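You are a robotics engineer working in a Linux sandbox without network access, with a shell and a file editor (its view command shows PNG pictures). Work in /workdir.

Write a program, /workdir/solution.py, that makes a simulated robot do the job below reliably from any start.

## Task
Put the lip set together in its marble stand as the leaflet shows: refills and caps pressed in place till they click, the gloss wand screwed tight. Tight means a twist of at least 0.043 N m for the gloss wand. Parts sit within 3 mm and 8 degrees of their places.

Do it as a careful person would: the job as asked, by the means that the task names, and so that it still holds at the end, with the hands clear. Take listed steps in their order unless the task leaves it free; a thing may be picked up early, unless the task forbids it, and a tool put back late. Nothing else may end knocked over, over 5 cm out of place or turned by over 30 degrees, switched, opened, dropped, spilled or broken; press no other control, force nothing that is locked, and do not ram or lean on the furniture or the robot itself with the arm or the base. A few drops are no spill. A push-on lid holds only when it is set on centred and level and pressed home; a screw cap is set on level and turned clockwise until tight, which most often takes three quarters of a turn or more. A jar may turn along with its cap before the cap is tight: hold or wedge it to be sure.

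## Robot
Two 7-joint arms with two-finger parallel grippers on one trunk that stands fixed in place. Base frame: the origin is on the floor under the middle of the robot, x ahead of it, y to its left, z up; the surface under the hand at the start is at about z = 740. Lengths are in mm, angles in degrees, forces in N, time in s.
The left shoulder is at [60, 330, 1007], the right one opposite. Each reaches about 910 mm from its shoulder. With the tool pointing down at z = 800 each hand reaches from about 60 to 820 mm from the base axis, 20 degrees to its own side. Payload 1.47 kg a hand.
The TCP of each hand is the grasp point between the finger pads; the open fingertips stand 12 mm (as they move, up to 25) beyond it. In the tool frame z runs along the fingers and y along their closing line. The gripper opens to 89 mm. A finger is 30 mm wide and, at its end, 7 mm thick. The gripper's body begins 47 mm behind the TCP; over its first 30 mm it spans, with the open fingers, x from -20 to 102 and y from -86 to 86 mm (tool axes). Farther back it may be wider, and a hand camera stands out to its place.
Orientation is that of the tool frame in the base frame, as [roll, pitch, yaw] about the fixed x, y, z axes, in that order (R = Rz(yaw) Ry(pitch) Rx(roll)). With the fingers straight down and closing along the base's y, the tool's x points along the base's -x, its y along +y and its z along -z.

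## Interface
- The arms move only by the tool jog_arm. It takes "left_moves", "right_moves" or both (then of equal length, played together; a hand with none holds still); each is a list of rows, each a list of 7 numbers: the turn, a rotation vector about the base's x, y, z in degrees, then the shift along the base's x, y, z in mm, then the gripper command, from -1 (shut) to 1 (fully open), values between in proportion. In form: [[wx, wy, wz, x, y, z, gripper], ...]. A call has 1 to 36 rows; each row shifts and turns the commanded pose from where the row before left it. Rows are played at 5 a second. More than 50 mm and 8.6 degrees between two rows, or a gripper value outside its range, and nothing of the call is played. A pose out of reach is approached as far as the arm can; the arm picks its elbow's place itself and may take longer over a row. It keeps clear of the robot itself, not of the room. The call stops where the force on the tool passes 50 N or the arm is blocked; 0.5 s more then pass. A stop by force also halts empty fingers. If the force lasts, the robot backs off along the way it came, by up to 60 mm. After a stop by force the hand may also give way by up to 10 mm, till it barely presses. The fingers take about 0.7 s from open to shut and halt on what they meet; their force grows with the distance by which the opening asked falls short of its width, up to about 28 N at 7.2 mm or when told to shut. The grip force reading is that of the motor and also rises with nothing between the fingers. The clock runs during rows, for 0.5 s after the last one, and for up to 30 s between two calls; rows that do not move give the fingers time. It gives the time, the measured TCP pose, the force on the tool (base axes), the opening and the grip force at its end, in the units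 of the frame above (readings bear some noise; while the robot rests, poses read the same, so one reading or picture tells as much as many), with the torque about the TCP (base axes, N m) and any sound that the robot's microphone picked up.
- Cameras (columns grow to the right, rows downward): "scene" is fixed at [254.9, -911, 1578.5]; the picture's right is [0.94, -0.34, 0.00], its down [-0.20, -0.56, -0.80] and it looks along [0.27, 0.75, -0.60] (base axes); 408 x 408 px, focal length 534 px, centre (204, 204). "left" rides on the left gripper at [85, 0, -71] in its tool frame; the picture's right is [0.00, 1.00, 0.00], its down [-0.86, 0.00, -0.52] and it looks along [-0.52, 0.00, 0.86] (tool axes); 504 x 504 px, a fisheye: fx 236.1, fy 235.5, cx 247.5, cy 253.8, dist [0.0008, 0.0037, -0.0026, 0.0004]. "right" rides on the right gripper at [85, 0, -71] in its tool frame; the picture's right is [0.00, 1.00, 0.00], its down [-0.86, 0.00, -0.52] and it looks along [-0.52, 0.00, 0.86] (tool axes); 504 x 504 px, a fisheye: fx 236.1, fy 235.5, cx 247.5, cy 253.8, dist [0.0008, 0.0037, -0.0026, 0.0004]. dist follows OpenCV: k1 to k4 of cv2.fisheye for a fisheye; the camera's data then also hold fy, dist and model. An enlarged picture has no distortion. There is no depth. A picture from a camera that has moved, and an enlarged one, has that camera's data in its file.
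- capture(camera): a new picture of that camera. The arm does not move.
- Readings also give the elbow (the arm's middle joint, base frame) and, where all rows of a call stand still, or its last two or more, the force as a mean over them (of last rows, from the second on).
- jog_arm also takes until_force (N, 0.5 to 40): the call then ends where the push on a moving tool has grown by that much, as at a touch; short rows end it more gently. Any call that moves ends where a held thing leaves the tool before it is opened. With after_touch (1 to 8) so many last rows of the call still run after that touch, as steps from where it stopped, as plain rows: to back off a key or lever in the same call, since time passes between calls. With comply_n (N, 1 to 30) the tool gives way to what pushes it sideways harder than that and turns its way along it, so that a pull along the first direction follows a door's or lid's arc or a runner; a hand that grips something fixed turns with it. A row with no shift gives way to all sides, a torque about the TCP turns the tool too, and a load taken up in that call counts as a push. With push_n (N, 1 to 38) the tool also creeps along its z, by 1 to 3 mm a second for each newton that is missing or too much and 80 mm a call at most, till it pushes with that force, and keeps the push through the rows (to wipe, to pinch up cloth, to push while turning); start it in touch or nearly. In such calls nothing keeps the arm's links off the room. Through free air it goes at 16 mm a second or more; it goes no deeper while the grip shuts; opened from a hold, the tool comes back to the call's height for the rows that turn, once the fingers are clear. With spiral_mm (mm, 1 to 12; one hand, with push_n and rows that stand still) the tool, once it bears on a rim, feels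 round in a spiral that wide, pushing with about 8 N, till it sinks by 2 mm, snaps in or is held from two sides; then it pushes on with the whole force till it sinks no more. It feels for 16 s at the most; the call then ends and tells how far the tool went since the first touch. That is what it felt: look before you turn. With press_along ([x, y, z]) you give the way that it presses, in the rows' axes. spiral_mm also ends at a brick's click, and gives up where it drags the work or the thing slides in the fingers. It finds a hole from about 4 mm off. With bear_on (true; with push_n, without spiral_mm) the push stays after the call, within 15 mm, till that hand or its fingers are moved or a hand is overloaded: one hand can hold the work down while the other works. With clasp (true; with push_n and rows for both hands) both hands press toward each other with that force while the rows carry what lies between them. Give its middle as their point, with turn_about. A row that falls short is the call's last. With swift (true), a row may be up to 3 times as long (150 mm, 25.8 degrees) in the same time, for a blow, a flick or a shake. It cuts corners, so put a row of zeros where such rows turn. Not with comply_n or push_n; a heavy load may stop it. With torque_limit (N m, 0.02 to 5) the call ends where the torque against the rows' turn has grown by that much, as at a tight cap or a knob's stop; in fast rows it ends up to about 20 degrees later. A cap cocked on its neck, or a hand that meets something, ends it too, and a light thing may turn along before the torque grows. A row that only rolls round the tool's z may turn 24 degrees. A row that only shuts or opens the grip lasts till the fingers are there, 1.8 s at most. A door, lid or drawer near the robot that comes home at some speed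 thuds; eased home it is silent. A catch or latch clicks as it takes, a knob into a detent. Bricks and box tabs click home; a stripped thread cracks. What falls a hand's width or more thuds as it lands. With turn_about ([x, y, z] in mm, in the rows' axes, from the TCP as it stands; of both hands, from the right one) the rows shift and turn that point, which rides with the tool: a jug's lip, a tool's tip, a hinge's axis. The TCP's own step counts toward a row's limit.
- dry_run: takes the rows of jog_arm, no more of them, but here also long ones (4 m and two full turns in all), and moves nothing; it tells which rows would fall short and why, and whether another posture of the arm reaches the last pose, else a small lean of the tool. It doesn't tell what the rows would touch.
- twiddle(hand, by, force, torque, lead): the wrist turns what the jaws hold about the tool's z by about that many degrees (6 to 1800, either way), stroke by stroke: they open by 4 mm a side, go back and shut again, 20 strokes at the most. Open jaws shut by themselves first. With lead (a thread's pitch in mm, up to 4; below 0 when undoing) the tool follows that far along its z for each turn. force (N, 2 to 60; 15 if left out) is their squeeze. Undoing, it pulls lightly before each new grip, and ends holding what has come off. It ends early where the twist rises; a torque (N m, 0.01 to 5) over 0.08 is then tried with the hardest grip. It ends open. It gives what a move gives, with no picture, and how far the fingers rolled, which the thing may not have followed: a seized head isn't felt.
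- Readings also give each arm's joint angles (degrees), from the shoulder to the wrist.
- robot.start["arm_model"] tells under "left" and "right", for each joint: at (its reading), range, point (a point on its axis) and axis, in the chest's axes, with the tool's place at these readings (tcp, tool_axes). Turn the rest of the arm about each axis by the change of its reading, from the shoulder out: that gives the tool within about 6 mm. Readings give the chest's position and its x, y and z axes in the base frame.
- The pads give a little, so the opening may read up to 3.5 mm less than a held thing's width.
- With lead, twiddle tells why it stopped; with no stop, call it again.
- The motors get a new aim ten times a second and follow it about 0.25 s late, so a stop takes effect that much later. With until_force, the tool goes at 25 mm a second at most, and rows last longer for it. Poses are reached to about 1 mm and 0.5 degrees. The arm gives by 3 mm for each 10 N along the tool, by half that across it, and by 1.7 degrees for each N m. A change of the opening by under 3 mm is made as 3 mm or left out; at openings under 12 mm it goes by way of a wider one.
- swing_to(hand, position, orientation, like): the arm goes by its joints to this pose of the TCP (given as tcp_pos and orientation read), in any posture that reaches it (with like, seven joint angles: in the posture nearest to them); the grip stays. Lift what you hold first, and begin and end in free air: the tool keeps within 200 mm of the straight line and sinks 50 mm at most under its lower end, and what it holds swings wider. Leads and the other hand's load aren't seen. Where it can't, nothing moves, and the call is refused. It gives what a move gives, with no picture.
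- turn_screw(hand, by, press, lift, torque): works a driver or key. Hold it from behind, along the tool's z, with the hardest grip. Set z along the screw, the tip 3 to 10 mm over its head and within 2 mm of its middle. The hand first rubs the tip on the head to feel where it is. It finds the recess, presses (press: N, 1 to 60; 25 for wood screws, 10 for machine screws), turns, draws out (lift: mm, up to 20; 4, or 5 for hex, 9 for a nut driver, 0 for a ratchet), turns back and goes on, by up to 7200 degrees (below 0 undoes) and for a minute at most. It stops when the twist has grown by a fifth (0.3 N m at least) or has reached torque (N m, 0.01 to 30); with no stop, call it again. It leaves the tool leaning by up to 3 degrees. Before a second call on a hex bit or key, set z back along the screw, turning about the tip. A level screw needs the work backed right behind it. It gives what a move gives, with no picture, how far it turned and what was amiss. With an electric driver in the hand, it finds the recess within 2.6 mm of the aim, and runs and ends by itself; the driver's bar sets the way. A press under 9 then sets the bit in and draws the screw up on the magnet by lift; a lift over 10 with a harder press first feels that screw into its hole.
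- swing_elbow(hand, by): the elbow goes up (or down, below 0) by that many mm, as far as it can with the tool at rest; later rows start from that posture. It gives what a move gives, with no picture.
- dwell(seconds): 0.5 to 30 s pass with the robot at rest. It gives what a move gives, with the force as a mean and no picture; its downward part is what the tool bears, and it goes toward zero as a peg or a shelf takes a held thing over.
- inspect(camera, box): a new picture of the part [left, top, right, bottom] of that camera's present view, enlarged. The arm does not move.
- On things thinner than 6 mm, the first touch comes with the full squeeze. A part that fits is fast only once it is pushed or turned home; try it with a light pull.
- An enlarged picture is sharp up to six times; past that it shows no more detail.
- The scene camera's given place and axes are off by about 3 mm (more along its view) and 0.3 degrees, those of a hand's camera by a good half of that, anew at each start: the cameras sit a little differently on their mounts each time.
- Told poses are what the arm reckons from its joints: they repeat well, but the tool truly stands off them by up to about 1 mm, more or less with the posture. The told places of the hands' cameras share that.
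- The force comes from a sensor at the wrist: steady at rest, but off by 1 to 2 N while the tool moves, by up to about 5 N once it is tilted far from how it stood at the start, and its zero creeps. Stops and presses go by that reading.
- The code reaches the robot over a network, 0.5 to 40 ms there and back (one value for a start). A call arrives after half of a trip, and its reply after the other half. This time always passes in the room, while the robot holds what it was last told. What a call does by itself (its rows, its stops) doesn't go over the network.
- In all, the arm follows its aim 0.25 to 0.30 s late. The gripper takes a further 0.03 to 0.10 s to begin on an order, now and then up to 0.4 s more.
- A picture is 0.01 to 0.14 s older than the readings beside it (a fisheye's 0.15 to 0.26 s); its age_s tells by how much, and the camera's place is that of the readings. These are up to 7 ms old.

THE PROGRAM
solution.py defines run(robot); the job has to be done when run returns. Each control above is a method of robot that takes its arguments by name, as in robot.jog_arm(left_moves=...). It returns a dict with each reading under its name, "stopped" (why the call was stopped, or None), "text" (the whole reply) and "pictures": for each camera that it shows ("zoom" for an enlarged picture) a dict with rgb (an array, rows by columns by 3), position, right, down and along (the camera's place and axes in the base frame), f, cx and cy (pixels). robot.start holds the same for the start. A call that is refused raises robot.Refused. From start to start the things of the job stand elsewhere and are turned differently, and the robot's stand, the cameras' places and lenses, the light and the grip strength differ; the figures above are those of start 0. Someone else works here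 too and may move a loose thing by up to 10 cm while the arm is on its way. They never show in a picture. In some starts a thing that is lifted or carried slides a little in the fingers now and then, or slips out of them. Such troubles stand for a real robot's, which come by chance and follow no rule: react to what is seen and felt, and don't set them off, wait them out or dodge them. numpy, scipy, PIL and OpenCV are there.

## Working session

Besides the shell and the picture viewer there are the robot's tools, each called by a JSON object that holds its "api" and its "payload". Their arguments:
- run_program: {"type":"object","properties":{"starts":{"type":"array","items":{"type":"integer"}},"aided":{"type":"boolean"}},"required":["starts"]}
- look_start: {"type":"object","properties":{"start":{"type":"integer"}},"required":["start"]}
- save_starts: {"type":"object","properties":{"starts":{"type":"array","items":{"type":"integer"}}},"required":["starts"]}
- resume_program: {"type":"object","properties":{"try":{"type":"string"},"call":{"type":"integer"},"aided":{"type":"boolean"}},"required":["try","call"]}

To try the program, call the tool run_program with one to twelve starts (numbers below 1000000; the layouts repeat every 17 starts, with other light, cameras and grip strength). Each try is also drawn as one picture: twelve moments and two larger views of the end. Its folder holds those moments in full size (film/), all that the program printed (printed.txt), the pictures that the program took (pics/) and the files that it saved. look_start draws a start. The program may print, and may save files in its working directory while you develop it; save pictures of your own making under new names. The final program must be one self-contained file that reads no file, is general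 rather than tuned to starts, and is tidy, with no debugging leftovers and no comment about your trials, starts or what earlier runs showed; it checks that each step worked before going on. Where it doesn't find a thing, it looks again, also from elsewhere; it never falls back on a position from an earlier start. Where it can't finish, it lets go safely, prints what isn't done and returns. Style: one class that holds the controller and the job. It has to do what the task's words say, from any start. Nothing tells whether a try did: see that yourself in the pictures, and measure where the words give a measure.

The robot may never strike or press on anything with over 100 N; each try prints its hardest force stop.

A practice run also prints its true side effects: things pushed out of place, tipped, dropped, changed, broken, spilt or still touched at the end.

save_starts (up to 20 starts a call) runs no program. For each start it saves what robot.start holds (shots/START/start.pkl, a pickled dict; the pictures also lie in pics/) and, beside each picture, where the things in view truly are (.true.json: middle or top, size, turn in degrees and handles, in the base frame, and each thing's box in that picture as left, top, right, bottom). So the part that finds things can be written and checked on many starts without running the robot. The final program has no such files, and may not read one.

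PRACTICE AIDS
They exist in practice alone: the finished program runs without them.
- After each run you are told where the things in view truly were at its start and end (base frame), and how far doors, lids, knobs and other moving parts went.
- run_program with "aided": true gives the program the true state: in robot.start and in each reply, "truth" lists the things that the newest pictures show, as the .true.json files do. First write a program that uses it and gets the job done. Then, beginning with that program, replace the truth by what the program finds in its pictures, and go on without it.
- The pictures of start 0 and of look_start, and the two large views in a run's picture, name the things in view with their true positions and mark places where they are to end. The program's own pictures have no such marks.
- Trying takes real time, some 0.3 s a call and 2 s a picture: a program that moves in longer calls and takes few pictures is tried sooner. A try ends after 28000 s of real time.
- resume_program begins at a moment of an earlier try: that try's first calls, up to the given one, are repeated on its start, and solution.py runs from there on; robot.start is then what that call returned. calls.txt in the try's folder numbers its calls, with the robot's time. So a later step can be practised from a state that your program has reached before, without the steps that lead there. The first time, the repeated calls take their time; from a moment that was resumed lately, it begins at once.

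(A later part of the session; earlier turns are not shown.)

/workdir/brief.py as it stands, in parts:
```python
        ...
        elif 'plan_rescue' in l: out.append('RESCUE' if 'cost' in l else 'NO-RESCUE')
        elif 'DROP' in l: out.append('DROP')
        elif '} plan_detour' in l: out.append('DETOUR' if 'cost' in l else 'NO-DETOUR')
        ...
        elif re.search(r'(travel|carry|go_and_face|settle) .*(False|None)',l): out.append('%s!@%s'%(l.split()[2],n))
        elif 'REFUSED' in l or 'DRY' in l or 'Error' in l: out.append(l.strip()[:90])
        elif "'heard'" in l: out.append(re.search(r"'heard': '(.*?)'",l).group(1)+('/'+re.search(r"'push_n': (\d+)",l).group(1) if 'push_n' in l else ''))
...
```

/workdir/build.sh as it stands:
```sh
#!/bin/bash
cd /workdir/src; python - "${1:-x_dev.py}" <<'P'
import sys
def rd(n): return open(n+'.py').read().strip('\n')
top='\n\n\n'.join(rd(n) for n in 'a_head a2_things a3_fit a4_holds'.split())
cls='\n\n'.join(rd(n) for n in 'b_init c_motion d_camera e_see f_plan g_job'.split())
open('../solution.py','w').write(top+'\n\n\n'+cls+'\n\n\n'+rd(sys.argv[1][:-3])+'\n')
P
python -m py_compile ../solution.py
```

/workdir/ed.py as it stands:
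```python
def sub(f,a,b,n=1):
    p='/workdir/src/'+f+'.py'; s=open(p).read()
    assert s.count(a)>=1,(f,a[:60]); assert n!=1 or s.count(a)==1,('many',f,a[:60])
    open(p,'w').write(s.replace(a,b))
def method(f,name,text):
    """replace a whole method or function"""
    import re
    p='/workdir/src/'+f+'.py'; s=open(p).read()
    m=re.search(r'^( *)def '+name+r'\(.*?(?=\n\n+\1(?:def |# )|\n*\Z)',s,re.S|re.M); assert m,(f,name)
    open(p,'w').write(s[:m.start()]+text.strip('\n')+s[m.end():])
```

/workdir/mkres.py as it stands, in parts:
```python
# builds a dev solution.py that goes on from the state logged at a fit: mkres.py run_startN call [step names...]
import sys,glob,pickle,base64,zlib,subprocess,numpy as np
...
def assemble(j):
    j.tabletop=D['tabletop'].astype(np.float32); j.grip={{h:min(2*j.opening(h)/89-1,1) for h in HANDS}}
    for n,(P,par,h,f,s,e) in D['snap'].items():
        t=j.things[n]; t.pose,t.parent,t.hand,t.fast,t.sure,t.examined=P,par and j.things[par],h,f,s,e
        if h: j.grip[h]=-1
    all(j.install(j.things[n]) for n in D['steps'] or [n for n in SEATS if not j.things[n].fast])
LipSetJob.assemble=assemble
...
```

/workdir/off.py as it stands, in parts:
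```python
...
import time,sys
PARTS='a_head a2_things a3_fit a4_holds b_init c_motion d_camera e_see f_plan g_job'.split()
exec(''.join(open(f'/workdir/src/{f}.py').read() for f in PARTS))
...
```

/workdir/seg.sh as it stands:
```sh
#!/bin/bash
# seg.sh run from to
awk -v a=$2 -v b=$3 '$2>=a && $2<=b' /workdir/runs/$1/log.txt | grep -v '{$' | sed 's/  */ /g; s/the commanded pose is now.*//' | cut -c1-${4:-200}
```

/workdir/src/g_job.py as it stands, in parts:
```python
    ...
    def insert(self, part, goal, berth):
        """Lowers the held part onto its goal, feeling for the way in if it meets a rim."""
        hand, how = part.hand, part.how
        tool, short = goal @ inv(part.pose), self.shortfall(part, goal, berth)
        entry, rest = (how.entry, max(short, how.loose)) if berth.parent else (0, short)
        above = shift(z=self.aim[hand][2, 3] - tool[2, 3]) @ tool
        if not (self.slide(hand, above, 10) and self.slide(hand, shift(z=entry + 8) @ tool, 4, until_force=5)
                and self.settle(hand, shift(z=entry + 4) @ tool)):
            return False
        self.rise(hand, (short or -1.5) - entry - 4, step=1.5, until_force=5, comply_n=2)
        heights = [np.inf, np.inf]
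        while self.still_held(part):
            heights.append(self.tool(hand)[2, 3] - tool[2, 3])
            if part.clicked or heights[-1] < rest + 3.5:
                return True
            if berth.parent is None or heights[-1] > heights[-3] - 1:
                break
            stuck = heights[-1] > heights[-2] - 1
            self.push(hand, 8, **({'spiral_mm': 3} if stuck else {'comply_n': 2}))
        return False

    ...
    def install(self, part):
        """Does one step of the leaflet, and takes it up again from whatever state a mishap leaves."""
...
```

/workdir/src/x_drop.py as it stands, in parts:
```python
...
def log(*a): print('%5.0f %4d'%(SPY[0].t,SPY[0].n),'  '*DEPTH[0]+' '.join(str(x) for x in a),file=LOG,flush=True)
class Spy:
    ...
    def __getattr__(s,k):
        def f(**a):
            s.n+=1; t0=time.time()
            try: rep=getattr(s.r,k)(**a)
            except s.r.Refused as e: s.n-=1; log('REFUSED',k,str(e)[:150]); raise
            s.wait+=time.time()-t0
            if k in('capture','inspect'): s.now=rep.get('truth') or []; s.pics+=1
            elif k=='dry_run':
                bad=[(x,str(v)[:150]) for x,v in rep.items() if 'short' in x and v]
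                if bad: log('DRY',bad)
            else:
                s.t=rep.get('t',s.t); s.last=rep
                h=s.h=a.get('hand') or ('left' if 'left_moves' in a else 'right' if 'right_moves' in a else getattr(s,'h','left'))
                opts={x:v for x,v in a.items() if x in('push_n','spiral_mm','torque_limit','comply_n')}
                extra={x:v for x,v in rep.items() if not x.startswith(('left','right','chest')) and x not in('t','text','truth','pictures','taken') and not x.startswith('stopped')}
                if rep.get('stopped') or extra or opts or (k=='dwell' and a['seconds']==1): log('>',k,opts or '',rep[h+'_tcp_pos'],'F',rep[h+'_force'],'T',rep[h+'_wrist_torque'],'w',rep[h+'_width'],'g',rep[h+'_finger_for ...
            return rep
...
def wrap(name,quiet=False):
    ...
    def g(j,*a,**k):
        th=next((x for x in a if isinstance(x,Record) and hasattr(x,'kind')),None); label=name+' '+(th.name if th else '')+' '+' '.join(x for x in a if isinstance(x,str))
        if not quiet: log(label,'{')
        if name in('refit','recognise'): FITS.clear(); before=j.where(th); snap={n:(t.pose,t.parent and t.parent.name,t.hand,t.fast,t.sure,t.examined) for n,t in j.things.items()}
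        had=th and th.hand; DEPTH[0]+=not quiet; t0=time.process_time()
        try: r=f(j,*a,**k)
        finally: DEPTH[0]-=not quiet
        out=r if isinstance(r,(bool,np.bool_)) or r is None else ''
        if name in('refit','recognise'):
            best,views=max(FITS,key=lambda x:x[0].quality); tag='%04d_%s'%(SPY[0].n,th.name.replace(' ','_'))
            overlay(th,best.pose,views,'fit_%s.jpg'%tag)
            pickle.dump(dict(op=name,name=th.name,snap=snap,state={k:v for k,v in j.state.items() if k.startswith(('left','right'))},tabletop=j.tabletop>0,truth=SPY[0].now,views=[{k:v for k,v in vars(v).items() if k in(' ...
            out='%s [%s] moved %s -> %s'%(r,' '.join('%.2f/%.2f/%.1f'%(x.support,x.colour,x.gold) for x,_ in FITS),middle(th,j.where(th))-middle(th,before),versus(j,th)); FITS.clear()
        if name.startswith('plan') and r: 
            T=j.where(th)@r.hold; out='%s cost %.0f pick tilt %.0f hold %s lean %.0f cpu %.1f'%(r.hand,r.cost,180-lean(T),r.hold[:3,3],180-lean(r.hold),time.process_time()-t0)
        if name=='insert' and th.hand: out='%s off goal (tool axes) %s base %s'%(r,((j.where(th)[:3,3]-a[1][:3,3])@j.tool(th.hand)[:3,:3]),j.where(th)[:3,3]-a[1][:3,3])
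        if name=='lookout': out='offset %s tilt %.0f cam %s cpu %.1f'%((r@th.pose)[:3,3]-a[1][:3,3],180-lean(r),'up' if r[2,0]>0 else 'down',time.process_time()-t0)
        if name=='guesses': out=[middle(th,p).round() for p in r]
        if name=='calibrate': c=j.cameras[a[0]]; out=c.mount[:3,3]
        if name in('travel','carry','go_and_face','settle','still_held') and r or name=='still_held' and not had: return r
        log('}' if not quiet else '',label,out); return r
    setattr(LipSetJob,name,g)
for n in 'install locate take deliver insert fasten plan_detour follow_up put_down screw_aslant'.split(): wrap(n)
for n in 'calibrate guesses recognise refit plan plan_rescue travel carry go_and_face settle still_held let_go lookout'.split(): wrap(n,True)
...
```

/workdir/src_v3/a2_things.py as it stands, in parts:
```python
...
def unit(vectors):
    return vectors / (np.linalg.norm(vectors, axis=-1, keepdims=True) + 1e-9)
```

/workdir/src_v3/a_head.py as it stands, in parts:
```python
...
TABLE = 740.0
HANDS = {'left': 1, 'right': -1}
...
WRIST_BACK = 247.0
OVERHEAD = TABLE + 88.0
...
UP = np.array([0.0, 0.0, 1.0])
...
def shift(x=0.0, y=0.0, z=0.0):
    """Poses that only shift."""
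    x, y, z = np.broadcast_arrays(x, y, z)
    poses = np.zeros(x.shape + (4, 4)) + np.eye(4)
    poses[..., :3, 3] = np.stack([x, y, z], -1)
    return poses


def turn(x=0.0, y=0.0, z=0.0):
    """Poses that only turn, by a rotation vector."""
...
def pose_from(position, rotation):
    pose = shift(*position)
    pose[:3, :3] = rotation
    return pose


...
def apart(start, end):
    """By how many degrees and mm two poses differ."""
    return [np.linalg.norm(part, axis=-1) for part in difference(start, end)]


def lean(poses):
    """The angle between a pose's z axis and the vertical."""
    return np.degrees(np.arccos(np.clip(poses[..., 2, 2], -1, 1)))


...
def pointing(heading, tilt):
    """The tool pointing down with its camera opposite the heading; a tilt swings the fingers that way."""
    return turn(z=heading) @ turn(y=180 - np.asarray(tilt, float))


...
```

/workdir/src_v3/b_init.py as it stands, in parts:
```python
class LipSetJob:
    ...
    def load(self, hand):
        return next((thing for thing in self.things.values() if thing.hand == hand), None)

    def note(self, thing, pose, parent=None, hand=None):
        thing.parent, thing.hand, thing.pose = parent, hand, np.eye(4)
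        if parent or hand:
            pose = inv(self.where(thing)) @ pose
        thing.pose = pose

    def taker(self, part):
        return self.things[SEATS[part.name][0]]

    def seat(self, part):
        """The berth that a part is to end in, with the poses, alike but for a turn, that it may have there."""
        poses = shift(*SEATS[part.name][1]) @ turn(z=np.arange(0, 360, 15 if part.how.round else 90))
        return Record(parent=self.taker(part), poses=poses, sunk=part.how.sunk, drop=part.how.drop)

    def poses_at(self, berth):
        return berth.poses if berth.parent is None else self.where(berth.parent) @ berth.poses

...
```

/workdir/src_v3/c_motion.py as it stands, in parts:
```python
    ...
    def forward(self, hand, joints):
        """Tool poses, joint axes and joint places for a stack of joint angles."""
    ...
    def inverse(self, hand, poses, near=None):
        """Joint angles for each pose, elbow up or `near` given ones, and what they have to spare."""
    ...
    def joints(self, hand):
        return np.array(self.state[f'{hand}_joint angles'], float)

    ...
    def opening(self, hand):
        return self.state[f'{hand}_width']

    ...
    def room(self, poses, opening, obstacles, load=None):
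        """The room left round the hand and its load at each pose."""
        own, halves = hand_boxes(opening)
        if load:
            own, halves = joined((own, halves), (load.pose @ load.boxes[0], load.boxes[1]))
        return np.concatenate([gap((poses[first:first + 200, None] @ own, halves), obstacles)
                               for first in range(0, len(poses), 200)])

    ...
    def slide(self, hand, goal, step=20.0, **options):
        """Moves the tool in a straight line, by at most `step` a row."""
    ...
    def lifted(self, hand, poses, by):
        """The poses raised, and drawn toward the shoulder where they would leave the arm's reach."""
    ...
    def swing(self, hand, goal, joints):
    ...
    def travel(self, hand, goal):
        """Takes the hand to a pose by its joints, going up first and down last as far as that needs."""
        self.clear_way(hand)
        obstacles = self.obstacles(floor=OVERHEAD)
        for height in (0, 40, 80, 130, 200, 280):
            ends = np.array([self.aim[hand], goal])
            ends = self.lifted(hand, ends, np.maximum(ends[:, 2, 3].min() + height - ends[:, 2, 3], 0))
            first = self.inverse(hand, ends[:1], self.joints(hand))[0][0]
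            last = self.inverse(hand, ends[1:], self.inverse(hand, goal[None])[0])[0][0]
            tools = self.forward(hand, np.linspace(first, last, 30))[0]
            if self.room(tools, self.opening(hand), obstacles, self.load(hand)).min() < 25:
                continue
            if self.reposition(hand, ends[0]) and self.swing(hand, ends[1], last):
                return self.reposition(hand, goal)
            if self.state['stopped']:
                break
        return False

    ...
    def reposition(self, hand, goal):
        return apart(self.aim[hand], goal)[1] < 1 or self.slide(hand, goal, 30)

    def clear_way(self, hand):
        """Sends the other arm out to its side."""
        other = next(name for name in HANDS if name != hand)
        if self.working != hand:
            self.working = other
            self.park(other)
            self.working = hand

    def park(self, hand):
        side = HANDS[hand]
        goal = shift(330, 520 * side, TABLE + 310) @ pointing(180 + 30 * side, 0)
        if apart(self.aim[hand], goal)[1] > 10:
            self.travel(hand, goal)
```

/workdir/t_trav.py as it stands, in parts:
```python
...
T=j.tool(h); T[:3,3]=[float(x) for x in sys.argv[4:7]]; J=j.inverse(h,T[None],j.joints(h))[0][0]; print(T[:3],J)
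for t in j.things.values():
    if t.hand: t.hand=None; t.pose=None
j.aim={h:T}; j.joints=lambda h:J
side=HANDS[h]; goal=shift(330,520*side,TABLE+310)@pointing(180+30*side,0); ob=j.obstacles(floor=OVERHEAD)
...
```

```bash
cd /workdir && python - <<'E'
from ed import *
method('c_motion','travel','''
    def swing_over(self, hand, goal):
        """Takes the hand to a pose by its joints, going up first and down last as far as that needs."""
        obstacles = self.obstacles(floor=OVERHEAD)
        for height in (0, 40, 80, 130, 200, 280):
            ends = np.array([self.aim[hand], goal])
            ends = self.lifted(hand, ends, np.maximum(ends[:, 2, 3].min() + height - ends[:, 2, 3], 0))
            first = self.inverse(hand, ends[:1], self.joints(hand))[0][0]
            last = self.inverse(hand, ends[1:], self.inverse(hand, goal[None])[0])[0][0]
            tools = self.forward(hand, np.linspace(first, last, 30))[0]
            if self.room(tools, self.opening(hand), obstacles, self.load(hand)).min() < 25:
                continue
            if self.reposition(hand, ends[0]) and self.swing(hand, ends[1], last):
                return self.reposition(hand, goal)
            if self.state['stopped']:
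                break
        return False

    def unwind(self, hand):
        """Lifts the hand well clear, raises the elbow and lets the fingers hang down from the wrist."""
        level = OVERHEAD + 140
        if not self.reposition(hand, self.lifted(hand, self.aim[hand], max(level - self.aim[hand][2, 3], 0))):
            return False
        self.attempt(self.call, 'swing_elbow', hand=hand, by=300)
        tool = self.aim[hand] = self.tool(hand)
        plumb = turn(*(180 - lean(tool)) * unit(np.cross(UP, tool[:3, 2]))) @ pose_from((0, 0, 0), tool[:3, :3])
        wrist = tool[:3, 3] - WRIST_BACK * tool[:3, 2]
        self.slide(hand, self.lifted(hand, shift(*wrist[:2], TABLE) @ plumb, level - TABLE))
        return not self.state['stopped']

    def travel(self, hand, goal):
        """Takes the hand to a pose, with the other arm out of the way. False if it does not get there."""
        if not self.clear_way(hand):
            return False
        return self.swing_over(hand, goal) or self.unwind(hand) and self.swing_over(hand, goal)
''')
method('c_motion','clear_way','''
    def clear_way(self, hand):
        """Sends the other arm out to its side. False if it does not get there."""
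        other = next(name for name in HANDS if name != hand)
        if self.working != hand:
            self.working = other
            self.working = hand if self.park(other) else other
        return self.working == hand
''')
method('c_motion','park','''
    def park(self, hand):
        side = HANDS[hand]
        goal = shift(330, 520 * side, TABLE + 310) @ pointing(180 + 30 * side, 0)
        return apart(self.aim[hand], goal)[1] < 10 or self.travel(hand, goal)
''')
method('g_job','attempt','''
    def attempt(self, action, *arguments, **options):
        """Does an action, or as much of it as the robot accepts."""
        try:
            action(*arguments, **options)
        except self.robot.Refused as refusal:
            print(f'The robot refused a move: {refusal}')
''')
sub('x_dev',"put_down screw_aslant'","put_down screw_aslant unwind'")
sub('x_dev',"if rep.get('stopped') or extra or opts or","if k=='swing_elbow': log('elbow',rep[h+'_joint angles'],rep[h+'_elbow'],rep['text'][:0])\n                if rep.get('stopped') or extra or opts or")
sub('x_dev',"        if name=='guesses':","        if name=='unwind': out='%s %s %s'%(r,j.joints(a[0]),j.tool(a[0])[:3,3])\n        if name=='guesses':")
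s=open('mkres.py').read()
s=s.replace("    all(j.install(","    for t in j.things.values():\n        if t.hand and j.opening(t.hand)>t.how.width+4: j.grip[t.hand]=2*j.opening(t.hand)/89-1; j.working=t.hand; j.note(t,j.poses_at(j.seat(t))[0],j.taker(t))\n    all(j.install(")
open('mkres.py','w').write(s)
E
python - <<'E'
import sys; sys.path.insert(0,'/workdir')
from off import *
T=pointing(40,60); p=turn(*(180 - lean(T)) * unit(np.cross(UP, T[:3, 2])))@T; print(lean(p))
E
```

```text
180.0
```

{"api": "save_starts", "payload": {"starts": [231,235]}}

```text
shots/231: start.pkl, pics/000_scene.true.json, pics/000_right.true.json, pics/000_left.true.json
shots/235: start.pkl, pics/000_scene.true.json, pics/000_right.true.json, pics/000_left.true.json
```

```bash
cd /workdir && python mkres.py 034_start231 190 "pink case"
```

```text
(no output)
```

{"api": "resume_program", "payload": {"try": "034_start231", "call": 199, "aided": true}}

```text
start 231: the program ran to its end; ended at 348 s after 16 calls; force stops 0; side effects: none; picture: runs/036_start231/film.png
truly, at the start (base frame, mm): marble lipstick stand middle [776.0, 270.0, 753.0], turned 55.0 degrees; lipstick case middle [867.0, 394.0, 762.0], turned -126.0 degrees; lipstick case middle [588.0, 167.0, 762.0], turned -30.0 degrees; lip gloss tube middle [507.0, 185.0, 772.0], turned -116.0 degrees; lipstick refill middle [694.0, -84.0, 778.0], turned -94.0 degrees; square lipstick cap middle [597.0, 336.0, 752.0], turned -28.0 degrees; lipstick refill middle [697.0, -40.0, 778.0], turned -94.0 degrees; square lipstick cap middle [771.0, 56.0, 752.0], turned -99.0 degrees; gloss wand middle [690.0, -140.0, 799.0], turned -94.0 degrees; refill holder middle [694.0, -92.0, 771.0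], turned -94.0 degrees
truly, at the end (base frame, mm): marble lipstick stand middle [776.0, 270.0, 753.0], turned 55.0 degrees; lipstick case middle [747.0, 228.0, 770.0], turned -125.0 degrees; lipstick case middle [776.0, 270.0, 770.0], turned 145.0 degrees; lip gloss tube middle [507.0, 185.0, 772.0], turned -116.0 degrees; lipstick refill middle [694.0, -84.0, 778.0], turned -94.0 degrees; square lipstick cap middle [597.0, 336.0, 752.0], turned -28.0 degrees; lipstick refill middle [697.0, -40.0, 778.0], turned -94.0 degrees; square lipstick cap middle [773.0, 43.0, 752.0], turned -120.0 degrees; gloss wand middle [690.0, -140.0, 799.0], turned -94.0 degrees
Not done: tube, red refill, plum refill, black cap, pink cap, wand
```

```bash
cd /workdir && ./seg.sh $(ls runs | tail -1) 0 95 190 | head -20; python mkres.py 034_start235 143 "black case"
```

```text
 326 2 elbow [-34.8, 31.5, 37.7, 102.7, 107.9, 29.3, -140.8] [233.0, 411.0, 1234.8] 
 329 3 } unwind left True [-22.2 8.5 13.2 106.9 -2.3 64.9 -43.3] [565.4 418.3 966.9]
 344 14 recognise stand True [0.96/0.99/0.5] moved [ 0.1 0.3 -0.1] -> [775.8 269.6 753.1] lean 0.3 in None err [-0.2 -0.4 0.1] tilt 0
 344 14 recognise pink case True [0.97/0.66/0.6] moved [-0. -0.5 0.1] -> [775.8 269.1 770.2] lean 0.2 in stand err [-0.2 -0.9 0.2] tilt 0
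 344 14 } locate pink case True
 344 14 } install pink case True
 348 15 END real 12 wait 10 cpu 2 pics 4
```

{"api": "resume_program", "payload": {"try": "034_start235", "call": 151, "aided": true}}

```text
start 235: the program ran to its end; ended at 286 s after 18 calls; force stops 0; side effects: none; picture: runs/037_start235/film.png
truly, at the start (base frame, mm): marble lipstick stand middle [580.0, 42.0, 753.0], turned 152.0 degrees; lipstick case middle [489.0, 276.0, 762.0], turned 179.0 degrees; lipstick case middle [713.0, 13.0, 762.0], turned 66.0 degrees; lip gloss tube middle [802.0, -8.0, 772.0], turned -176.0 degrees; lipstick refill middle [708.0, -296.0, 778.0], turned -114.0 degrees; square lipstick cap middle [591.0, 219.0, 752.0], turned -77.0 degrees; lipstick refill middle [727.0, -256.0, 778.0], turned -114.0 degrees; square lipstick cap middle [740.0, -71.0, 752.0], turned -9.0 degrees; gloss wand middle [685.0, -347.0, 799.0], turned -114.0 degrees; refill holder middle [705.0, -303.0, 771.0], turned -114.0 degrees
truly, at the end (base frame, mm): marble lipstick stand middle [580.0, 42.0, 753.0], turned 152.0 degrees; lipstick case middle [626.0, 17.0, 770.0], turned -117.0 degrees; lipstick case middle [713.0, 13.0, 762.0], turned 66.0 degrees; lip gloss tube middle [802.0, -8.0, 772.0], turned -176.0 degrees; lipstick refill middle [708.0, -296.0, 778.0], turned -114.0 degrees; square lipstick cap middle [591.0, 219.0, 752.0], turned -77.0 degrees; lipstick refill middle [727.0, -256.0, 778.0], turned -114.0 degrees; square lipstick cap middle [740.0, -71.0, 752.0], turned -9.0 degrees; gloss wand middle [685.0, -347.0, 799.0], turned -114.0 degrees
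Not done: pink case, tube, red refill, plum refill, black cap, pink cap, wand
```

```bash
cd /workdir && ./seg.sh $(ls runs | tail -1) 0 95 190 | head -20
```

```text
 260 2 elbow [-8.3, 39.8, 22.4, 109.1, -70.0, -46.7, 25.4] [284.9, -343.1, 1201.0] 
 264 3 } unwind right True [ 28.3 29.4 -20.9 79. -169.5 -73.4 124.9] [ 504. -211.7 967.1]
 283 16 recognise stand True [0.87/0.96/0.5] moved [0.2 0. 0.6] -> [579.7 41.7 753.1] lean 0.1 in None err [-0.3 -0.3 0.1] tilt 0
 283 16 recognise black case True [0.96/0.67/0.6] moved [-0.1 -0.2 -0.2] -> [625.6 17.2 769.9] lean 0.1 in stand err [-0.4 0.2 -0.1] tilt 0
 283 16 } locate black case True
 283 16 } install black case True
 286 17 END real 14 wait 10 cpu 4 pics 4
```

```bash
cd /workdir && ./seg.sh 034_start233 165 345 170 | grep -v "plan pink case None\|locate\|} deliver\|plan pink case [lr]" | head -48
```

```text
 260 165 } take pink case True
 260 165 lookout pink case offset [-4.5 2.6 58. ] tilt 15 cam down cpu 0.3
 268 169 still_held pink case False
 269 170 REFUSED swing_to it found no way there; nothing moved
 271 171 REFUSED swing_to it found no way there; nothing moved
 288 180 recognise pink case False [0.31/-0.81/-0.5 0.31/-1.00/0.4 0.19/-0.77/0.1 0.00/0.00/0.5] moved [0. 0. 0.] -> [641.3 -63. 778.5] lean 90.0 in None err [47.3 13. 8.
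 300 186 > jog_arm [553.5, 69.2, 1035.5] F [0.2, -0.5, -0.2] T [0.06, 0.01, 0.0] w 88.3 g 0.0 {'heard': 'thud'}
 301 188 guesses pink case [array([641., 190., 752.])]
 309 194 recognise pink case True [0.94/0.94/0.8] moved [ 0.3 -0.2 0.2] -> [640.9 189.9 752.7] lean 90.0 in None err [-0.1 -0.1 0.7] tilt 90
 320 201 recognise stand True [0.86/0.93/0.5] moved [-0.2 -0.3 -0.1] -> [645. -66.4 753.3] lean 0.1 in None err [-0. -0.4 0.3] tilt 0
 320 201 } plan_detour pink case left cost 45 pick tilt 45 hold [-19.6 0. 31.6] lean 45 cpu 0.7
 329 206 refit pink case left True [0.97/0.83/0.7] moved [-0.1 -0.1 -0.4] -> [640.7 189.8 752.4] lean 90.2 in None err [-0.3 -0.2 0.4] tilt 90
 334 209 refit pink case left True [0.94/0.48/0.5] moved [ 0. -0.1 0. ] -> [640.8 189.7 752.4] lean 90.1 in None err [-0.2 -0.3 0.4] tilt 90
 339 212 } take pink case True
 339 212 lookout pink case offset [ 0. 0. 14.] tilt 45 cam up cpu 0.0
 349 218 refit pink case left True [0.99/0.65/1.0] moved [-0.4 -0.2 0.2] -> [600.9 201.4 779.1] lean 0.3 in left err [-0.1 0.4 1.1] tilt 0
 351 220 > jog_arm [579.9, 200.5, 786.6] F [-0.1, -0.6, -0.5] T [0.04, -0.07, 0.07] w 24.8 g 27.6 the force on the tool changed by as much as was asked; the c 
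 351 220 } insert pink case False off goal (tool axes) [ 10.8 -0.4 -10.6] base [ 0.1 0.5 15.1]
 351 220 lookout pink case offset [ 0. 0. 14.] tilt 45 cam up cpu 0.0
 354 226 refit pink case left True [0.99/0.64/1.0] moved [-0.1 0. -0.1] -> [599.5 200.2 776.7] lean 0.5 in left err [-0.5 0.2 0.7] tilt 0
 357 228 > jog_arm [580.4, 200.0, 784.4] F [-0.1, -0.5, -0.5] T [0.04, -0.07, 0.06] w 24.8 g 28.4 the force on the tool changed by as much as was asked; the c 
 357 228 } insert pink case False off goal (tool axes) [ 9.3 -0.2 -8.8] base [ 0.4 0.2 12.8]
 357 228 lookout pink case offset [ 0. 0. 14.] tilt 45 cam up cpu 0.0
 360 234 refit pink case left True [1.00/0.65/1.0] moved [ 0. 0.1 -0.1] -> [600.1 199.8 775.6] lean 0.2 in left err [ 0.1 -0.2 0.6] tilt 0
 365 240 > jog_arm {'comply_n': 2} [582.4, 199.4, 778.4] F [-0.1, -0.4, -0.2] T [0.02, -0.04, 0.05] w 24.8 g 27.6 the force on the tool changed by as much as was asked; t
 365 240 } insert pink case False off goal (tool axes) [ 7.6 0.3 -2.6] base [ 3.4 -0.3 7.3]
 365 240 lookout pink case offset [ 0. 0. 14.] tilt 45 cam up cpu 0.0
 369 246 refit pink case left True [1.00/0.65/1.0] moved [-0. 0. -0.2] -> [600. 199.7 776. ] lean 0.4 in left err [-0. -0.3 0. ] tilt 0
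 374 252 > jog_arm {'comply_n': 2} [581.7, 200.4, 775.4] F [0.0, -0.5, -0.1] T [0.05, -0.06, 0.07] w 24.8 g 27.8 the force on the tool changed by as much as was asked; th
 374 252 } insert pink case False off goal (tool axes) [ 4.5 -0.8 -1.3] base [2.2 0.8 4.1]
 374 252 lookout pink case offset [ 0. 0. 13.8] tilt 45 cam down cpu 0.0
 385 259 refit pink case left True [0.99/0.56/0.7] moved [-0. 0.2 0.3] -> [640.6 189.9 767.2] lean 89.9 in left err [ 0.6 -0.1 0.2] tilt 90
 391 265 > jog_arm {'comply_n': 2} [643.9, 180.6, 772.5] F [1.4, -0.6, 0.8] T [0.11, 0.15, 0.13] w 24.8 g 27.7 
 391 265 } insert pink case True off goal (tool axes) [ 0.4 -0.8 0.3] base [ 0.8 0.1 -0.5]
 393 267 let_go pink case None
 405 276 recognise pink case True [0.95/0.93/0.7] moved [0.7 0.7 0.1] -> [641.6 190.6 752.8] lean 90.1 in None err [-0.4 -0.4 0.8] tilt 90
 417 283 recognise stand True [0.88/0.92/0.5] moved [ 0.1 0. -0.1] -> [645.1 -66.4 753.2] lean 0.2 in None err [ 0.1 -0.4 0.2] tilt 0
 417 283 } plan_detour pink case left cost 117 pick tilt 45 hold [-19.6 0. 31.6] lean 45 cpu 0.8
 426 288 refit pink case left True [0.98/0.82/0.7] moved [-0.1 -0.2 -0.5] -> [641.5 190.4 752.3] lean 90.1 in None err [-0.5 -0.6 0.3] tilt 90
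 431 291 refit pink case left True [0.93/0.55/0.5] moved [ 0. -0. 0.1] -> [641.5 190.3 752.4] lean 90.1 in None err [-0.5 -0.7 0.4] tilt 90
 436 294 } take pink case True
 436 294 lookout pink case offset [ 0. 0. 14.] tilt 45 cam up cpu 0.0
 446 300 refit pink case left True [0.67/0.17/0.3 0.69/0.19/0.4 0.75/0.20/0.0 0.54/-0.03/-0.2 0.50/-0.04/-0.3 0.72/0.19/0.4 0.68/0.22/0.4 0.63/0.15/0.1 0.45/-0.20/-0.5 0.
 452 306 > jog_arm {'comply_n': 2} [583.4, 200.4, 786.1] F [-0.1, 0.0, 2.5] T [0.06, -0.1, 0.07] w 24.8 g 27.9 
 452 306 } insert pink case True off goal (tool axes) [ 1.1 -0.4 -0.1] base [0.8 0.4 0.9]
 455 308 let_go pink case None
 467 317 recognise pink case True [0.95/0.66/0.5] moved [0.7 0.4 0.3] -> [600.7 200.4 762.3] lean 0.0 in None err [-0.3 -0.6 0.3] tilt 0
 481 324 recognise stand True [0.90/0.92/0.5] moved [-0.1 -0. 0. ] -> [645. -66.5 753.2] lean 0.1 in None err [ 0. -0.5 0.2] tilt 0
```

```bash
cd /workdir && python - <<'E'
from ed import *
sub('g_job',"""            if berth.parent is None or heights[-1] > heights[-3] - 1:
                break
            stuck = heights[-1] > heights[-2] - 1
""","""            if heights[-1] > heights[-3] - 1:
                break
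            stuck = berth.parent and heights[-1] > heights[-2] - 1
""")
E
grep "recognise stand" runs/034_start233/log.txt | sed 's/.*  \([0-9]*\)  *recog.*-> /\1 /; s/lean.*//' | tr -s ' ' | tr '\n' ' '; echo; ./seg.sh 034_start233 535 600 200 | grep -v "plan plum refill None\|locate\|} deliver\|plan_detour" | head -20
```

```text
 [645.2 -66.2 753.3]   [645. -66.5 753.3]   [645.2 -66.2 753.4]   [645. -66.4 753.3]   [645.1 -66.4 753.2]   [645. -66.5 753.2]   [645.1 -66.5 753.2]   [645.1 -66.2 753.3]   [645.1 -66.1 753.4]   [645. -66. 753.5]   [645.2 -66.5 753.3]   [640.6 -52.9 753.2]   [640.8 -52.9 753.3]   [641. -52.7 753.4]   [640.9 -52.9 753.3]   [640.8 -53. 753.1]   [640.7 -53.1 753.2]   [640.9 -52.6 753.4]   [641. -52.6 753.3]   [640.9 -52.9 753.4]  
 770 535 carry right False
 770 535 still_held plum refill False
 783 542 recognise plum refill False [0.25/-1.00/0.5 0.13/-1.00/0.5 0.23/-1.00/0.5 0.00/0.00/0.5] moved [0. 0. 0.] -> [632.6 -71.6 773. ] lean 90.0 in None err [ 38.6 4.4 -17. ] tilt 0
 794 549 guesses plum refill [array([ 583., -123., 747.])]
 804 555 recognise plum refill True [0.89/0.70/0.5] moved [ 0.1 -2.7 0. ] -> [ 583.2 -126. 747. ] lean 90.0 in None err [ 0.2 -0. 0. ] tilt 90
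 821 566 recognise stand True [0.93/0.96/0.5] moved [ 0.2 -0.6 -0.1] -> [645.2 -66.5 753.3] lean 0.1 in None err [ 0.2 -0.5 0.3] tilt 0
 821 566 recognise pink case True [0.95/0.75/0.7] moved [ 0. 0.2 -0.1] -> [645. -66.2 770.3] lean 0.0 in stand err [-0. -0.2 0.3] tilt 0
 821 566 } install pink case True
 821 566 plan_rescue plum refill left cost 21 pick tilt 0 hold [21.4 -0. 13.7] lean 90 cpu 1.0
 832 571 refit plum refill left True [0.96/0.88/0.5] moved [0.5 0. 0.1] -> [ 583.7 -126. 747.1] lean 90.0 in None err [0.7 0. 0.1] tilt 90
 837 574 refit plum refill left True [0.94/0.97/0.5] moved [-0.5 0.2 -0.2] -> [ 583.3 -125.8 746.8] lean 90.0 in None err [ 0.3 0.2 -0.2] tilt 90
 842 579 } take plum refill True
 859 587 let_go plum refill None
 859 587 } put_down plum refill None
 870 596 recognise plum refill True [0.86/0.80/0.5] moved [ 1.2 0.3 -0.9] -> [ 500.7 -198.5 747.8] lean 90.1 in None err [0.7 0.5 0.8] tilt 90
```

```bash
cd /workdir && ./seg.sh 034_start233 596 660 200 | grep -v "plan plum refill None\|locate\|} deliver\|plan_detour" | head -30
```

```text
 870 596 recognise plum refill True [0.86/0.80/0.5] moved [ 1.2 0.3 -0.9] -> [ 500.7 -198.5 747.8] lean 90.1 in None err [0.7 0.5 0.8] tilt 90
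 887 607 recognise stand True [0.90/0.89/0.5] moved [-4.6 13.7 -0.1] -> [640.6 -52.9 753.2] lean 0.0 in None err [-0.4 0.1 0.2] tilt 0
 887 607 recognise pink case True [0.95/0.68/0.6] moved [ 0.1 -0.6 0.1] -> [640.5 -53.1 770.3] lean 0.1 in stand err [-0.5 -0.1 0.3] tilt 0
 887 607 } install pink case True
 887 607 plan plum refill right cost 76 pick tilt 15 hold [24.1 0. 49. ] lean 75 cpu 0.2
 893 611 refit plum refill right True [0.95/0.89/0.5] moved [ 0.9 -0.5 -1. ] -> [ 501.7 -199.1 746.8] lean 90.1 in None err [ 1.7 -0.1 -0.2] tilt 90
 899 614 refit plum refill right True [0.99/0.66/0.5] moved [-0.3 0.5 0.3] -> [ 501.4 -198.5 747.1] lean 90.0 in None err [1.4 0.5 0.1] tilt 90
 904 619 } take plum refill True
 904 619 lookout plum refill offset [-80. -40. 82.1] tilt 75 cam up cpu 0.3
 913 625 refit plum refill right True [0.99/-0.08/0.5] moved [0.2 0.9 0. ] -> [559.6 -91. 872.1] lean 2.8 in right err [0.6 0. 1.1] tilt 3
 914 627 refit pink case right True [0.88/0.51/0.1] moved [ 0.5 -0.7 0.4] -> [641. -53.8 770.7] lean 0.1 in stand err [-0. -0.8 0.7] tilt 0
 927 633 > jog_arm {'comply_n': 2} [635.8, -76.6, 817.6] F [-0.3, 0.8, 0.0] T [-0.04, 0.01, -0.06] w 13.5 g 28.0 
 927 633 } insert plum refill True off goal (tool axes) [ 9.6 -0.2 -3.1] base [-0.2 0. 10.1]
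 927 633 } fasten plum refill False
 929 635 let_go plum refill None
 944 648 recognise stand True [0.89/0.97/0.5] moved [-0.3 0.6 0. ] -> [640.8 -52.9 753.3] lean 0.1 in None err [-0.2 0.1 0.3] tilt 0
 944 648 recognise plum refill True [0.91/0.66/0.5] moved [-0.1 -0.1 1.3] -> [640.6 -53.3 791.8] lean 0.0 in pink case err [-0.4 -0.3 0.8] tilt 0
 944 648 plan plum refill right cost 11 pick tilt 0 hold [ 0. 0. 64.5] lean 0 cpu 0.9
 950 652 refit plum refill right True [0.94/0.75/0.5] moved [ 0.2 -0.2 0.2] -> [640.8 -53.5 792. ] lean 0.1 in pink case err [-0.2 -0.5 1. ] tilt 0
 953 655 refit plum refill right True [0.97/0.90/0.5] moved [ 0. -0.1 0.3] -> [640.9 -53.6 792.3] lean 0.2 in pink case err [-0.1 -0.6 1.3] tilt 0
 959 660 } take plum refill True
```

```bash
cd /workdir && python - <<'E'
s=open('/workdir/brief.py').read()
s=s.replace("        elif 'DROP' in l:","        elif '} unwind' in l: out.append('UNWIND@'+n)\n        elif 'passed its limit' in l: out.append('FORCESTOP@'+n)\n        elif 'DROP' in l:")
s=s.replace("elif 'REFUSED' in l or 'DRY' in l or 'Error' in l:","elif 'REFUSED swing' in l: out.append('ref')\n        elif 'REFUSED' in l or 'DRY' in l or 'Error' in l:")
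open('/workdir/brief.py','w').write(s)
E
./build.sh x_drop.py; cp -r src src_v4
```

```text
(no output)
```

{"api": "run_program", "payload": {"starts": [248,252,238,239,240,242,246,250,253,254], "aided": true}}

```text
start 248: the program ran to its end; ended at 1512 s after 1006 calls; force stops 0; side effects: none; picture: runs/038_start248/film.png
truly, at the start (base frame, mm): marble lipstick stand middle [776.0, 270.0, 753.0], turned 55.0 degrees; lipstick case middle [867.0, 394.0, 762.0], turned -126.0 degrees; lipstick case middle [588.0, 167.0, 762.0], turned -30.0 degrees; lip gloss tube middle [507.0, 184.0, 772.0], turned -116.0 degrees; lipstick refill middle [694.0, -84.0, 778.0], turned -94.0 degrees; square lipstick cap middle [597.0, 336.0, 752.0], turned -28.0 degrees; lipstick refill middle [697.0, -40.0, 778.0], turned -94.0 degrees; square lipstick cap middle [771.0, 56.0, 752.0], turned -99.0 degrees; gloss wand middle [690.0, -140.0, 799.0], turned -94.0 degrees; kabuki brush middle [526.0, -997.0, 775.0], turned -90.0 degrees
truly, at the end (base frame, mm): marble lipstick stand middle [777.0, 270.0, 753.0], turned 55.0 degrees; lipstick case middle [747.0, 227.0, 770.0], turned -125.0 degrees; lipstick case middle [777.0, 270.0, 770.0], turned -35.0 degrees; lip gloss tube middle [806.0, 312.0, 780.0], turned -126.0 degrees; square lipstick cap middle [747.0, 227.0, 806.0], turned -125.0 degrees; square lipstick cap middle [777.0, 270.0, 806.0], turned 145.0 degrees; gloss wand middle [806.0, 312.0, 802.0], turned 161.0 degrees

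start 252: the program ran to its end; ended at 1052 s after 701 calls; force stops 0; side effects: none; picture: runs/038_start252/film.png
truly, at the start (base frame, mm): marble lipstick stand middle [580.0, 42.0, 753.0], turned 152.0 degrees; lipstick case middle [489.0, 276.0, 762.0], turned 179.0 degrees; lipstick case middle [713.0, 13.0, 762.0], turned 66.0 degrees; lip gloss tube middle [802.0, -8.0, 772.0], turned -176.0 degrees; lipstick refill middle [708.0, -296.0, 778.0], turned -114.0 degrees; square lipstick cap middle [591.0, 219.0, 752.0], turned -77.0 degrees; lipstick refill middle [727.0, -256.0, 778.0], turned -114.0 degrees; square lipstick cap middle [740.0, -71.0, 752.0], turned -9.0 degrees; gloss wand middle [685.0, -347.0, 799.0], turned -114.0 degrees; refill holder middle [705.0, -303.0, 771.0], turned -114.0 degrees
truly, at the end (base frame, mm): marble lipstick stand middle [580.0, 42.0, 753.0], turned 152.0 degrees; lipstick case middle [627.0, 18.0, 770.0], turned 152.0 degrees; lipstick case middle [581.0, 42.0, 770.0], turned -118.0 degrees; lip gloss tube middle [535.0, 66.0, 780.0], turned -28.0 degrees; square lipstick cap middle [624.0, 18.0, 816.0], turned -93.0 degrees; lipstick refill middle [581.0, 42.0, 790.0], turned -103.0 degrees; square lipstick cap middle [740.0, -71.0, 752.0], turned -9.0 degrees; gloss wand middle [685.0, -347.0, 799.0], turned -114.0 degrees
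Not done: black cap, pink cap, wand

start 238: the program ran to its end; ended at 958 s after 663 calls; force stops 0; side effects: none; picture: runs/038_start238/film.png
truly, at the start (base frame, mm): marble lipstick stand middle [520.0, 128.0, 753.0], turned 40.0 degrees; lipstick case middle [780.0, -71.0, 762.0], turned -34.0 degrees; lipstick case middle [644.0, 331.0, 762.0], turned 54.0 degrees; lip gloss tube middle [779.0, 12.0, 772.0], turned -103.0 degrees; lipstick refill middle [607.0, -211.0, 778.0], turned -124.0 degrees; square lipstick cap middle [674.0, 189.0, 752.0], turned 85.0 degrees; lipstick refill middle [632.0, -175.0, 778.0], turned -124.0 degrees; square lipstick cap middle [686.0, -90.0, 752.0], turned 64.0 degrees; gloss wand middle [576.0, -258.0, 799.0], turned -124.0 degrees; refill holder middle [603.0, -218.0, 771.0], turned -124.0 degrees
truly, at the end (base frame, mm): marble lipstick stand middle [520.0, 128.0, 753.0], turned 40.0 degrees; lipstick case middle [480.0, 94.0, 770.0], turned 40.0 degrees; lipstick case middle [520.0, 128.0, 770.0], turned 40.0 degrees; lip gloss tube middle [560.0, 161.0, 780.0], turned -51.0 degrees; lipstick refill middle [480.0, 94.0, 790.0], turned -66.0 degrees; square lipstick cap middle [480.0, 94.0, 806.0], turned 40.0 degrees; square lipstick cap middle [520.0, 128.0, 806.0], turned -50.0 degrees; gloss wand middle [560.0, 161.0, 802.0], turned 128.0 degrees

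start 239: the program ran to its end; ended at 1001 s after 672 calls; force stops 0; side effects: none; picture: runs/038_start239/film.png
truly, at the start (base frame, mm): marble lipstick stand middle [436.0, -58.0, 753.0], turned 131.0 degrees; lipstick case middle [669.0, 357.0, 762.0], turned -45.0 degrees; lipstick case middle [583.0, 255.0, 762.0], turned 95.0 degrees; lip gloss tube middle [595.0, -5.0, 772.0], turned 93.0 degrees; lipstick refill middle [681.0, -241.0, 778.0], turned -117.0 degrees; square lipstick cap middle [652.0, 176.0, 752.0], turned 179.0 degrees; lipstick refill middle [701.0, -202.0, 778.0], turned -117.0 degrees; square lipstick cap middle [591.0, 364.0, 752.0], turned 91.0 degrees; gloss wand middle [656.0, -291.0, 799.0], turned -117.0 degrees; refill holder middle [678.0, -249.0, 771.0], turned -117.0 degrees
truly, at the end (base frame, mm): marble lipstick stand middle [437.0, -58.0, 753.0], turned 131.0 degrees; lipstick case middle [471.0, -98.0, 770.0], turned -49.0 degrees; lipstick case middle [437.0, -58.0, 770.0], turned 41.0 degrees; lip gloss tube middle [403.0, -19.0, 780.0], turned 42.0 degrees; lipstick refill middle [471.0, -98.0, 790.0], turned -131.0 degrees; square lipstick cap middle [471.0, -98.0, 806.0], turned 41.0 degrees; lipstick refill middle [437.0, -58.0, 790.0], turned -50.0 degrees; square lipstick cap middle [437.0, -58.0, 806.0], turned 41.0 degrees; gloss wand middle [403.0, -19.0, 802.0], turned -61.0 degrees

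start 240: the program ran to its end; ended at 1333 s after 882 calls; force stops 0; side effects: none; picture: runs/038_start240/film.png
truly, at the start (base frame, mm): marble lipstick stand middle [736.0, -222.0, 753.0], turned -83.0 degrees; lipstick case middle [502.0, -103.0, 762.0], turned -104.0 degrees; lipstick case middle [575.0, 63.0, 762.0], turned 14.0 degrees; lip gloss tube middle [562.0, 137.0, 772.0], turned 63.0 degrees; lipstick refill middle [518.0, -259.0, 778.0], turned -54.0 degrees; square lipstick cap middle [701.0, -36.0, 752.0], turned 177.0 degrees; lipstick refill middle [492.0, -224.0, 778.0], turned -54.0 degrees; square lipstick cap middle [568.0, -61.0, 752.0], turned -145.0 degrees; gloss wand middle [551.0, -304.0, 799.0], turned -54.0 degrees; refill holder middle [523.0, -266.0, 771.0], turned -54.0 degrees
truly, at the end (base frame, mm): marble lipstick stand middle [736.0, -222.0, 753.0], turned -83.0 degrees; lipstick case middle [731.0, -170.0, 770.0], turned -173.0 degrees; lipstick case middle [737.0, -221.0, 770.0], turned 7.0 degrees; lip gloss tube middle [743.0, -273.0, 780.0], turned 5.0 degrees; square lipstick cap middle [731.0, -170.0, 806.0], turned -173.0 degrees; square lipstick cap middle [737.0, -221.0, 806.0], turned 7.0 degrees; gloss wand middle [743.0, -273.0, 802.0], turned 41.0 degrees; refill holder middle [523.0, -266.0, 771.0], turned -54.0 degrees

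start 242: the program ran to its end; ended at 923 s after 625 calls; force stops 0; side effects: none; picture: runs/038_start242/film.png
truly, at the start (base frame, mm): marble lipstick stand middle [384.0, 66.0, 753.0], turned 25.0 degrees; lipstick case middle [485.0, 192.0, 762.0], turned -89.0 degrees; lipstick case middle [783.0, 399.0, 762.0], turned -76.0 degrees; lip gloss tube middle [676.0, 274.0, 772.0], turned -90.0 degrees; lipstick refill middle [643.0, -36.0, 778.0], turned -62.0 degrees; square lipstick cap middle [620.0, 317.0, 752.0], turned 130.0 degrees; lipstick refill middle [622.0, 3.0, 778.0], turned -62.0 degrees; square lipstick cap middle [497.0, 339.0, 752.0], turned 55.0 degrees; gloss wand middle [669.0, -85.0, 799.0], turned -62.0 degrees; refill holder middle [646.0, -43.0, 771.0], turned -62.0 degrees
truly, at the end (base frame, mm): marble lipstick stand middle [384.0, 66.0, 753.0], turned 25.0 degrees; lipstick case middle [337.0, 43.0, 770.0], turned -155.0 degrees; lipstick case middle [384.0, 65.0, 770.0], turned -155.0 degrees; lip gloss tube middle [431.0, 88.0, 780.0], turned -155.0 degrees; lipstick refill middle [337.0, 43.0, 790.0], turned -77.0 degrees; square lipstick cap middle [337.0, 43.0, 806.0], turned -64.0 degrees; lipstick refill middle [384.0, 65.0, 790.0], turned -4.0 degrees; square lipstick cap middle [384.0, 65.0, 806.0], turned 25.0 degrees; gloss wand middle [431.0, 88.0, 802.0], turned 117.0 degrees

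start 246: the program ran to its end; ended at 996 s after 645 calls; force stops 0; side effects: none; picture: runs/038_start246/film.png
truly, at the start (base frame, mm): marble lipstick stand middle [629.0, 183.0, 753.0], turned -57.0 degrees; lipstick case middle [558.0, 44.0, 762.0], turned 164.0 degrees; lipstick case middle [746.0, 71.0, 762.0], turned 143.0 degrees; lip gloss tube middle [659.0, -325.0, 772.0], turned -169.0 degrees; lipstick refill middle [546.0, -141.0, 778.0], turned -68.0 degrees; square lipstick cap middle [715.0, 333.0, 752.0], turned -164.0 degrees; lipstick refill middle [529.0, -101.0, 778.0], turned -68.0 degrees; square lipstick cap middle [501.0, 267.0, 752.0], turned -49.0 degrees; gloss wand middle [567.0, -193.0, 799.0], turned -68.0 degrees; refill holder middle [549.0, -149.0, 771.0], turned -68.0 degrees
truly, at the end (base frame, mm): marble lipstick stand middle [629.0, 183.0, 753.0], turned -57.0 degrees; lipstick case middle [601.0, 226.0, 770.0], turned -147.0 degrees; lipstick case middle [630.0, 183.0, 770.0], turned 33.0 degrees; lip gloss tube middle [658.0, 140.0, 780.0], turned -149.0 degrees; lipstick refill middle [601.0, 226.0, 790.0], turned 4.0 degrees; square lipstick cap middle [601.0, 226.0, 806.0], turned -146.0 degrees; lipstick refill middle [630.0, 183.0, 790.0], turned -37.0 degrees; square lipstick cap middle [630.0, 183.0, 806.0], turned -147.0 degrees; gloss wand middle [658.0, 140.0, 802.0], turned 150.0 degrees

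start 250: the program ran to its end; ended at 1265 s after 856 calls; force stops 0; side effects: none; picture: runs/038_start250/film.png
truly, at the start (base frame, mm): marble lipstick stand middle [645.0, -66.0, 753.0], turned 10.0 degrees; lipstick case middle [427.0, 258.0, 762.0], turned 111.0 degrees; lipstick case middle [723.0, 300.0, 762.0], turned -81.0 degrees; lip gloss tube middle [594.0, 47.0, 772.0], turned -30.0 degrees; lipstick refill middle [642.0, -249.0, 778.0], turned -60.0 degrees; square lipstick cap middle [520.0, 151.0, 752.0], turned -46.0 degrees; lipstick refill middle [620.0, -211.0, 778.0], turned -60.0 degrees; square lipstick cap middle [719.0, 95.0, 752.0], turned 175.0 degrees; gloss wand middle [670.0, -298.0, 799.0], turned -60.0 degrees; refill holder middle [646.0, -256.0, 771.0], turned -60.0 degrees
truly, at the end (base frame, mm): marble lipstick stand middle [645.0, -66.0, 753.0], turned 10.0 degrees; lipstick case middle [594.0, -75.0, 770.0], turned 11.0 degrees; lipstick case middle [646.0, -66.0, 770.0], turned -80.0 degrees; lip gloss tube middle [697.0, -57.0, 780.0], turned -82.0 degrees; square lipstick cap middle [594.0, -75.0, 806.0], turned -79.0 degrees; square lipstick cap middle [646.0, -66.0, 806.0], turned -80.0 degrees; gloss wand middle [697.0, -57.0, 802.0], turned 157.0 degrees

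start 253: the program ran to its end; ended at 712 s after 519 calls; force stops 0; side effects: none; picture: runs/038_start253/film.png
truly, at the start (base frame, mm): marble lipstick stand middle [405.0, 272.0, 753.0], turned -50.0 degrees; lipstick case middle [749.0, 197.0, 762.0], turned -48.0 degrees; lipstick case middle [681.0, 167.0, 762.0], turned -68.0 degrees; lip gloss tube middle [745.0, -94.0, 772.0], turned -73.0 degrees; lipstick refill middle [564.0, 9.0, 778.0], turned -62.0 degrees; square lipstick cap middle [557.0, 368.0, 752.0], turned 148.0 degrees; lipstick refill middle [544.0, 47.0, 778.0], turned -62.0 degrees; square lipstick cap middle [678.0, -27.0, 752.0], turned -58.0 degrees; gloss wand middle [591.0, -41.0, 799.0], turned -62.0 degrees; refill holder middle [568.0, 2.0, 771.0], turned -62.0 degrees
truly, at the end (base frame, mm): marble lipstick stand middle [406.0, 272.0, 753.0], turned -50.0 degrees; lipstick case middle [373.0, 312.0, 770.0], turned 40.0 degrees; lipstick case middle [401.0, 80.0, 762.0], turned -169.0 degrees; lip gloss tube middle [439.0, 232.0, 780.0], turned -50.0 degrees; lipstick refill middle [373.0, 312.0, 790.0], turned -95.0 degrees; square lipstick cap middle [557.0, 368.0, 752.0], turned 148.0 degrees; lipstick refill middle [401.0, 80.0, 782.0], turned -103.0 degrees; square lipstick cap middle [678.0, -27.0, 752.0], turned -58.0 degrees; gloss wand middle [591.0, -41.0, 799.0], turned -62.0 degrees
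Not done: plum refill, black cap, pink cap, wand

start 254: the program ran to its end; ended at 1190 s after 805 calls; force stops 0; side effects: none; picture: runs/038_start254/film.png
truly, at the start (base frame, mm): marble lipstick stand middle [594.0, 10.0, 753.0], turned -56.0 degrees; lipstick case middle [376.0, 14.0, 762.0], turned -131.0 degrees; lipstick case middle [546.0, 224.0, 762.0], turned 37.0 degrees; lip gloss tube middle [721.0, -97.0, 772.0], turned 108.0 degrees; lipstick refill middle [637.0, -227.0, 778.0], turned -58.0 degrees; square lipstick cap middle [548.0, 437.0, 752.0], turned -130.0 degrees; lipstick refill middle [614.0, -190.0, 778.0], turned -58.0 degrees; square lipstick cap middle [716.0, 36.0, 752.0], turned 78.0 degrees; gloss wand middle [666.0, -275.0, 799.0], turned -58.0 degrees
truly, at the end (base frame, mm): marble lipstick stand middle [594.0, 10.0, 753.0], turned -56.0 degrees; lipstick case middle [565.0, 53.0, 770.0], turned -146.0 degrees; lipstick case middle [595.0, 10.0, 770.0], turned 34.0 degrees; lip gloss tube middle [623.0, -33.0, 780.0], turned 125.0 degrees; square lipstick cap middle [565.0, 53.0, 806.0], turned -145.0 degrees; square lipstick cap middle [595.0, 10.0, 806.0], turned -146.0 degrees; gloss wand middle [623.0, -33.0, 802.0], turned 44.0 degrees
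```

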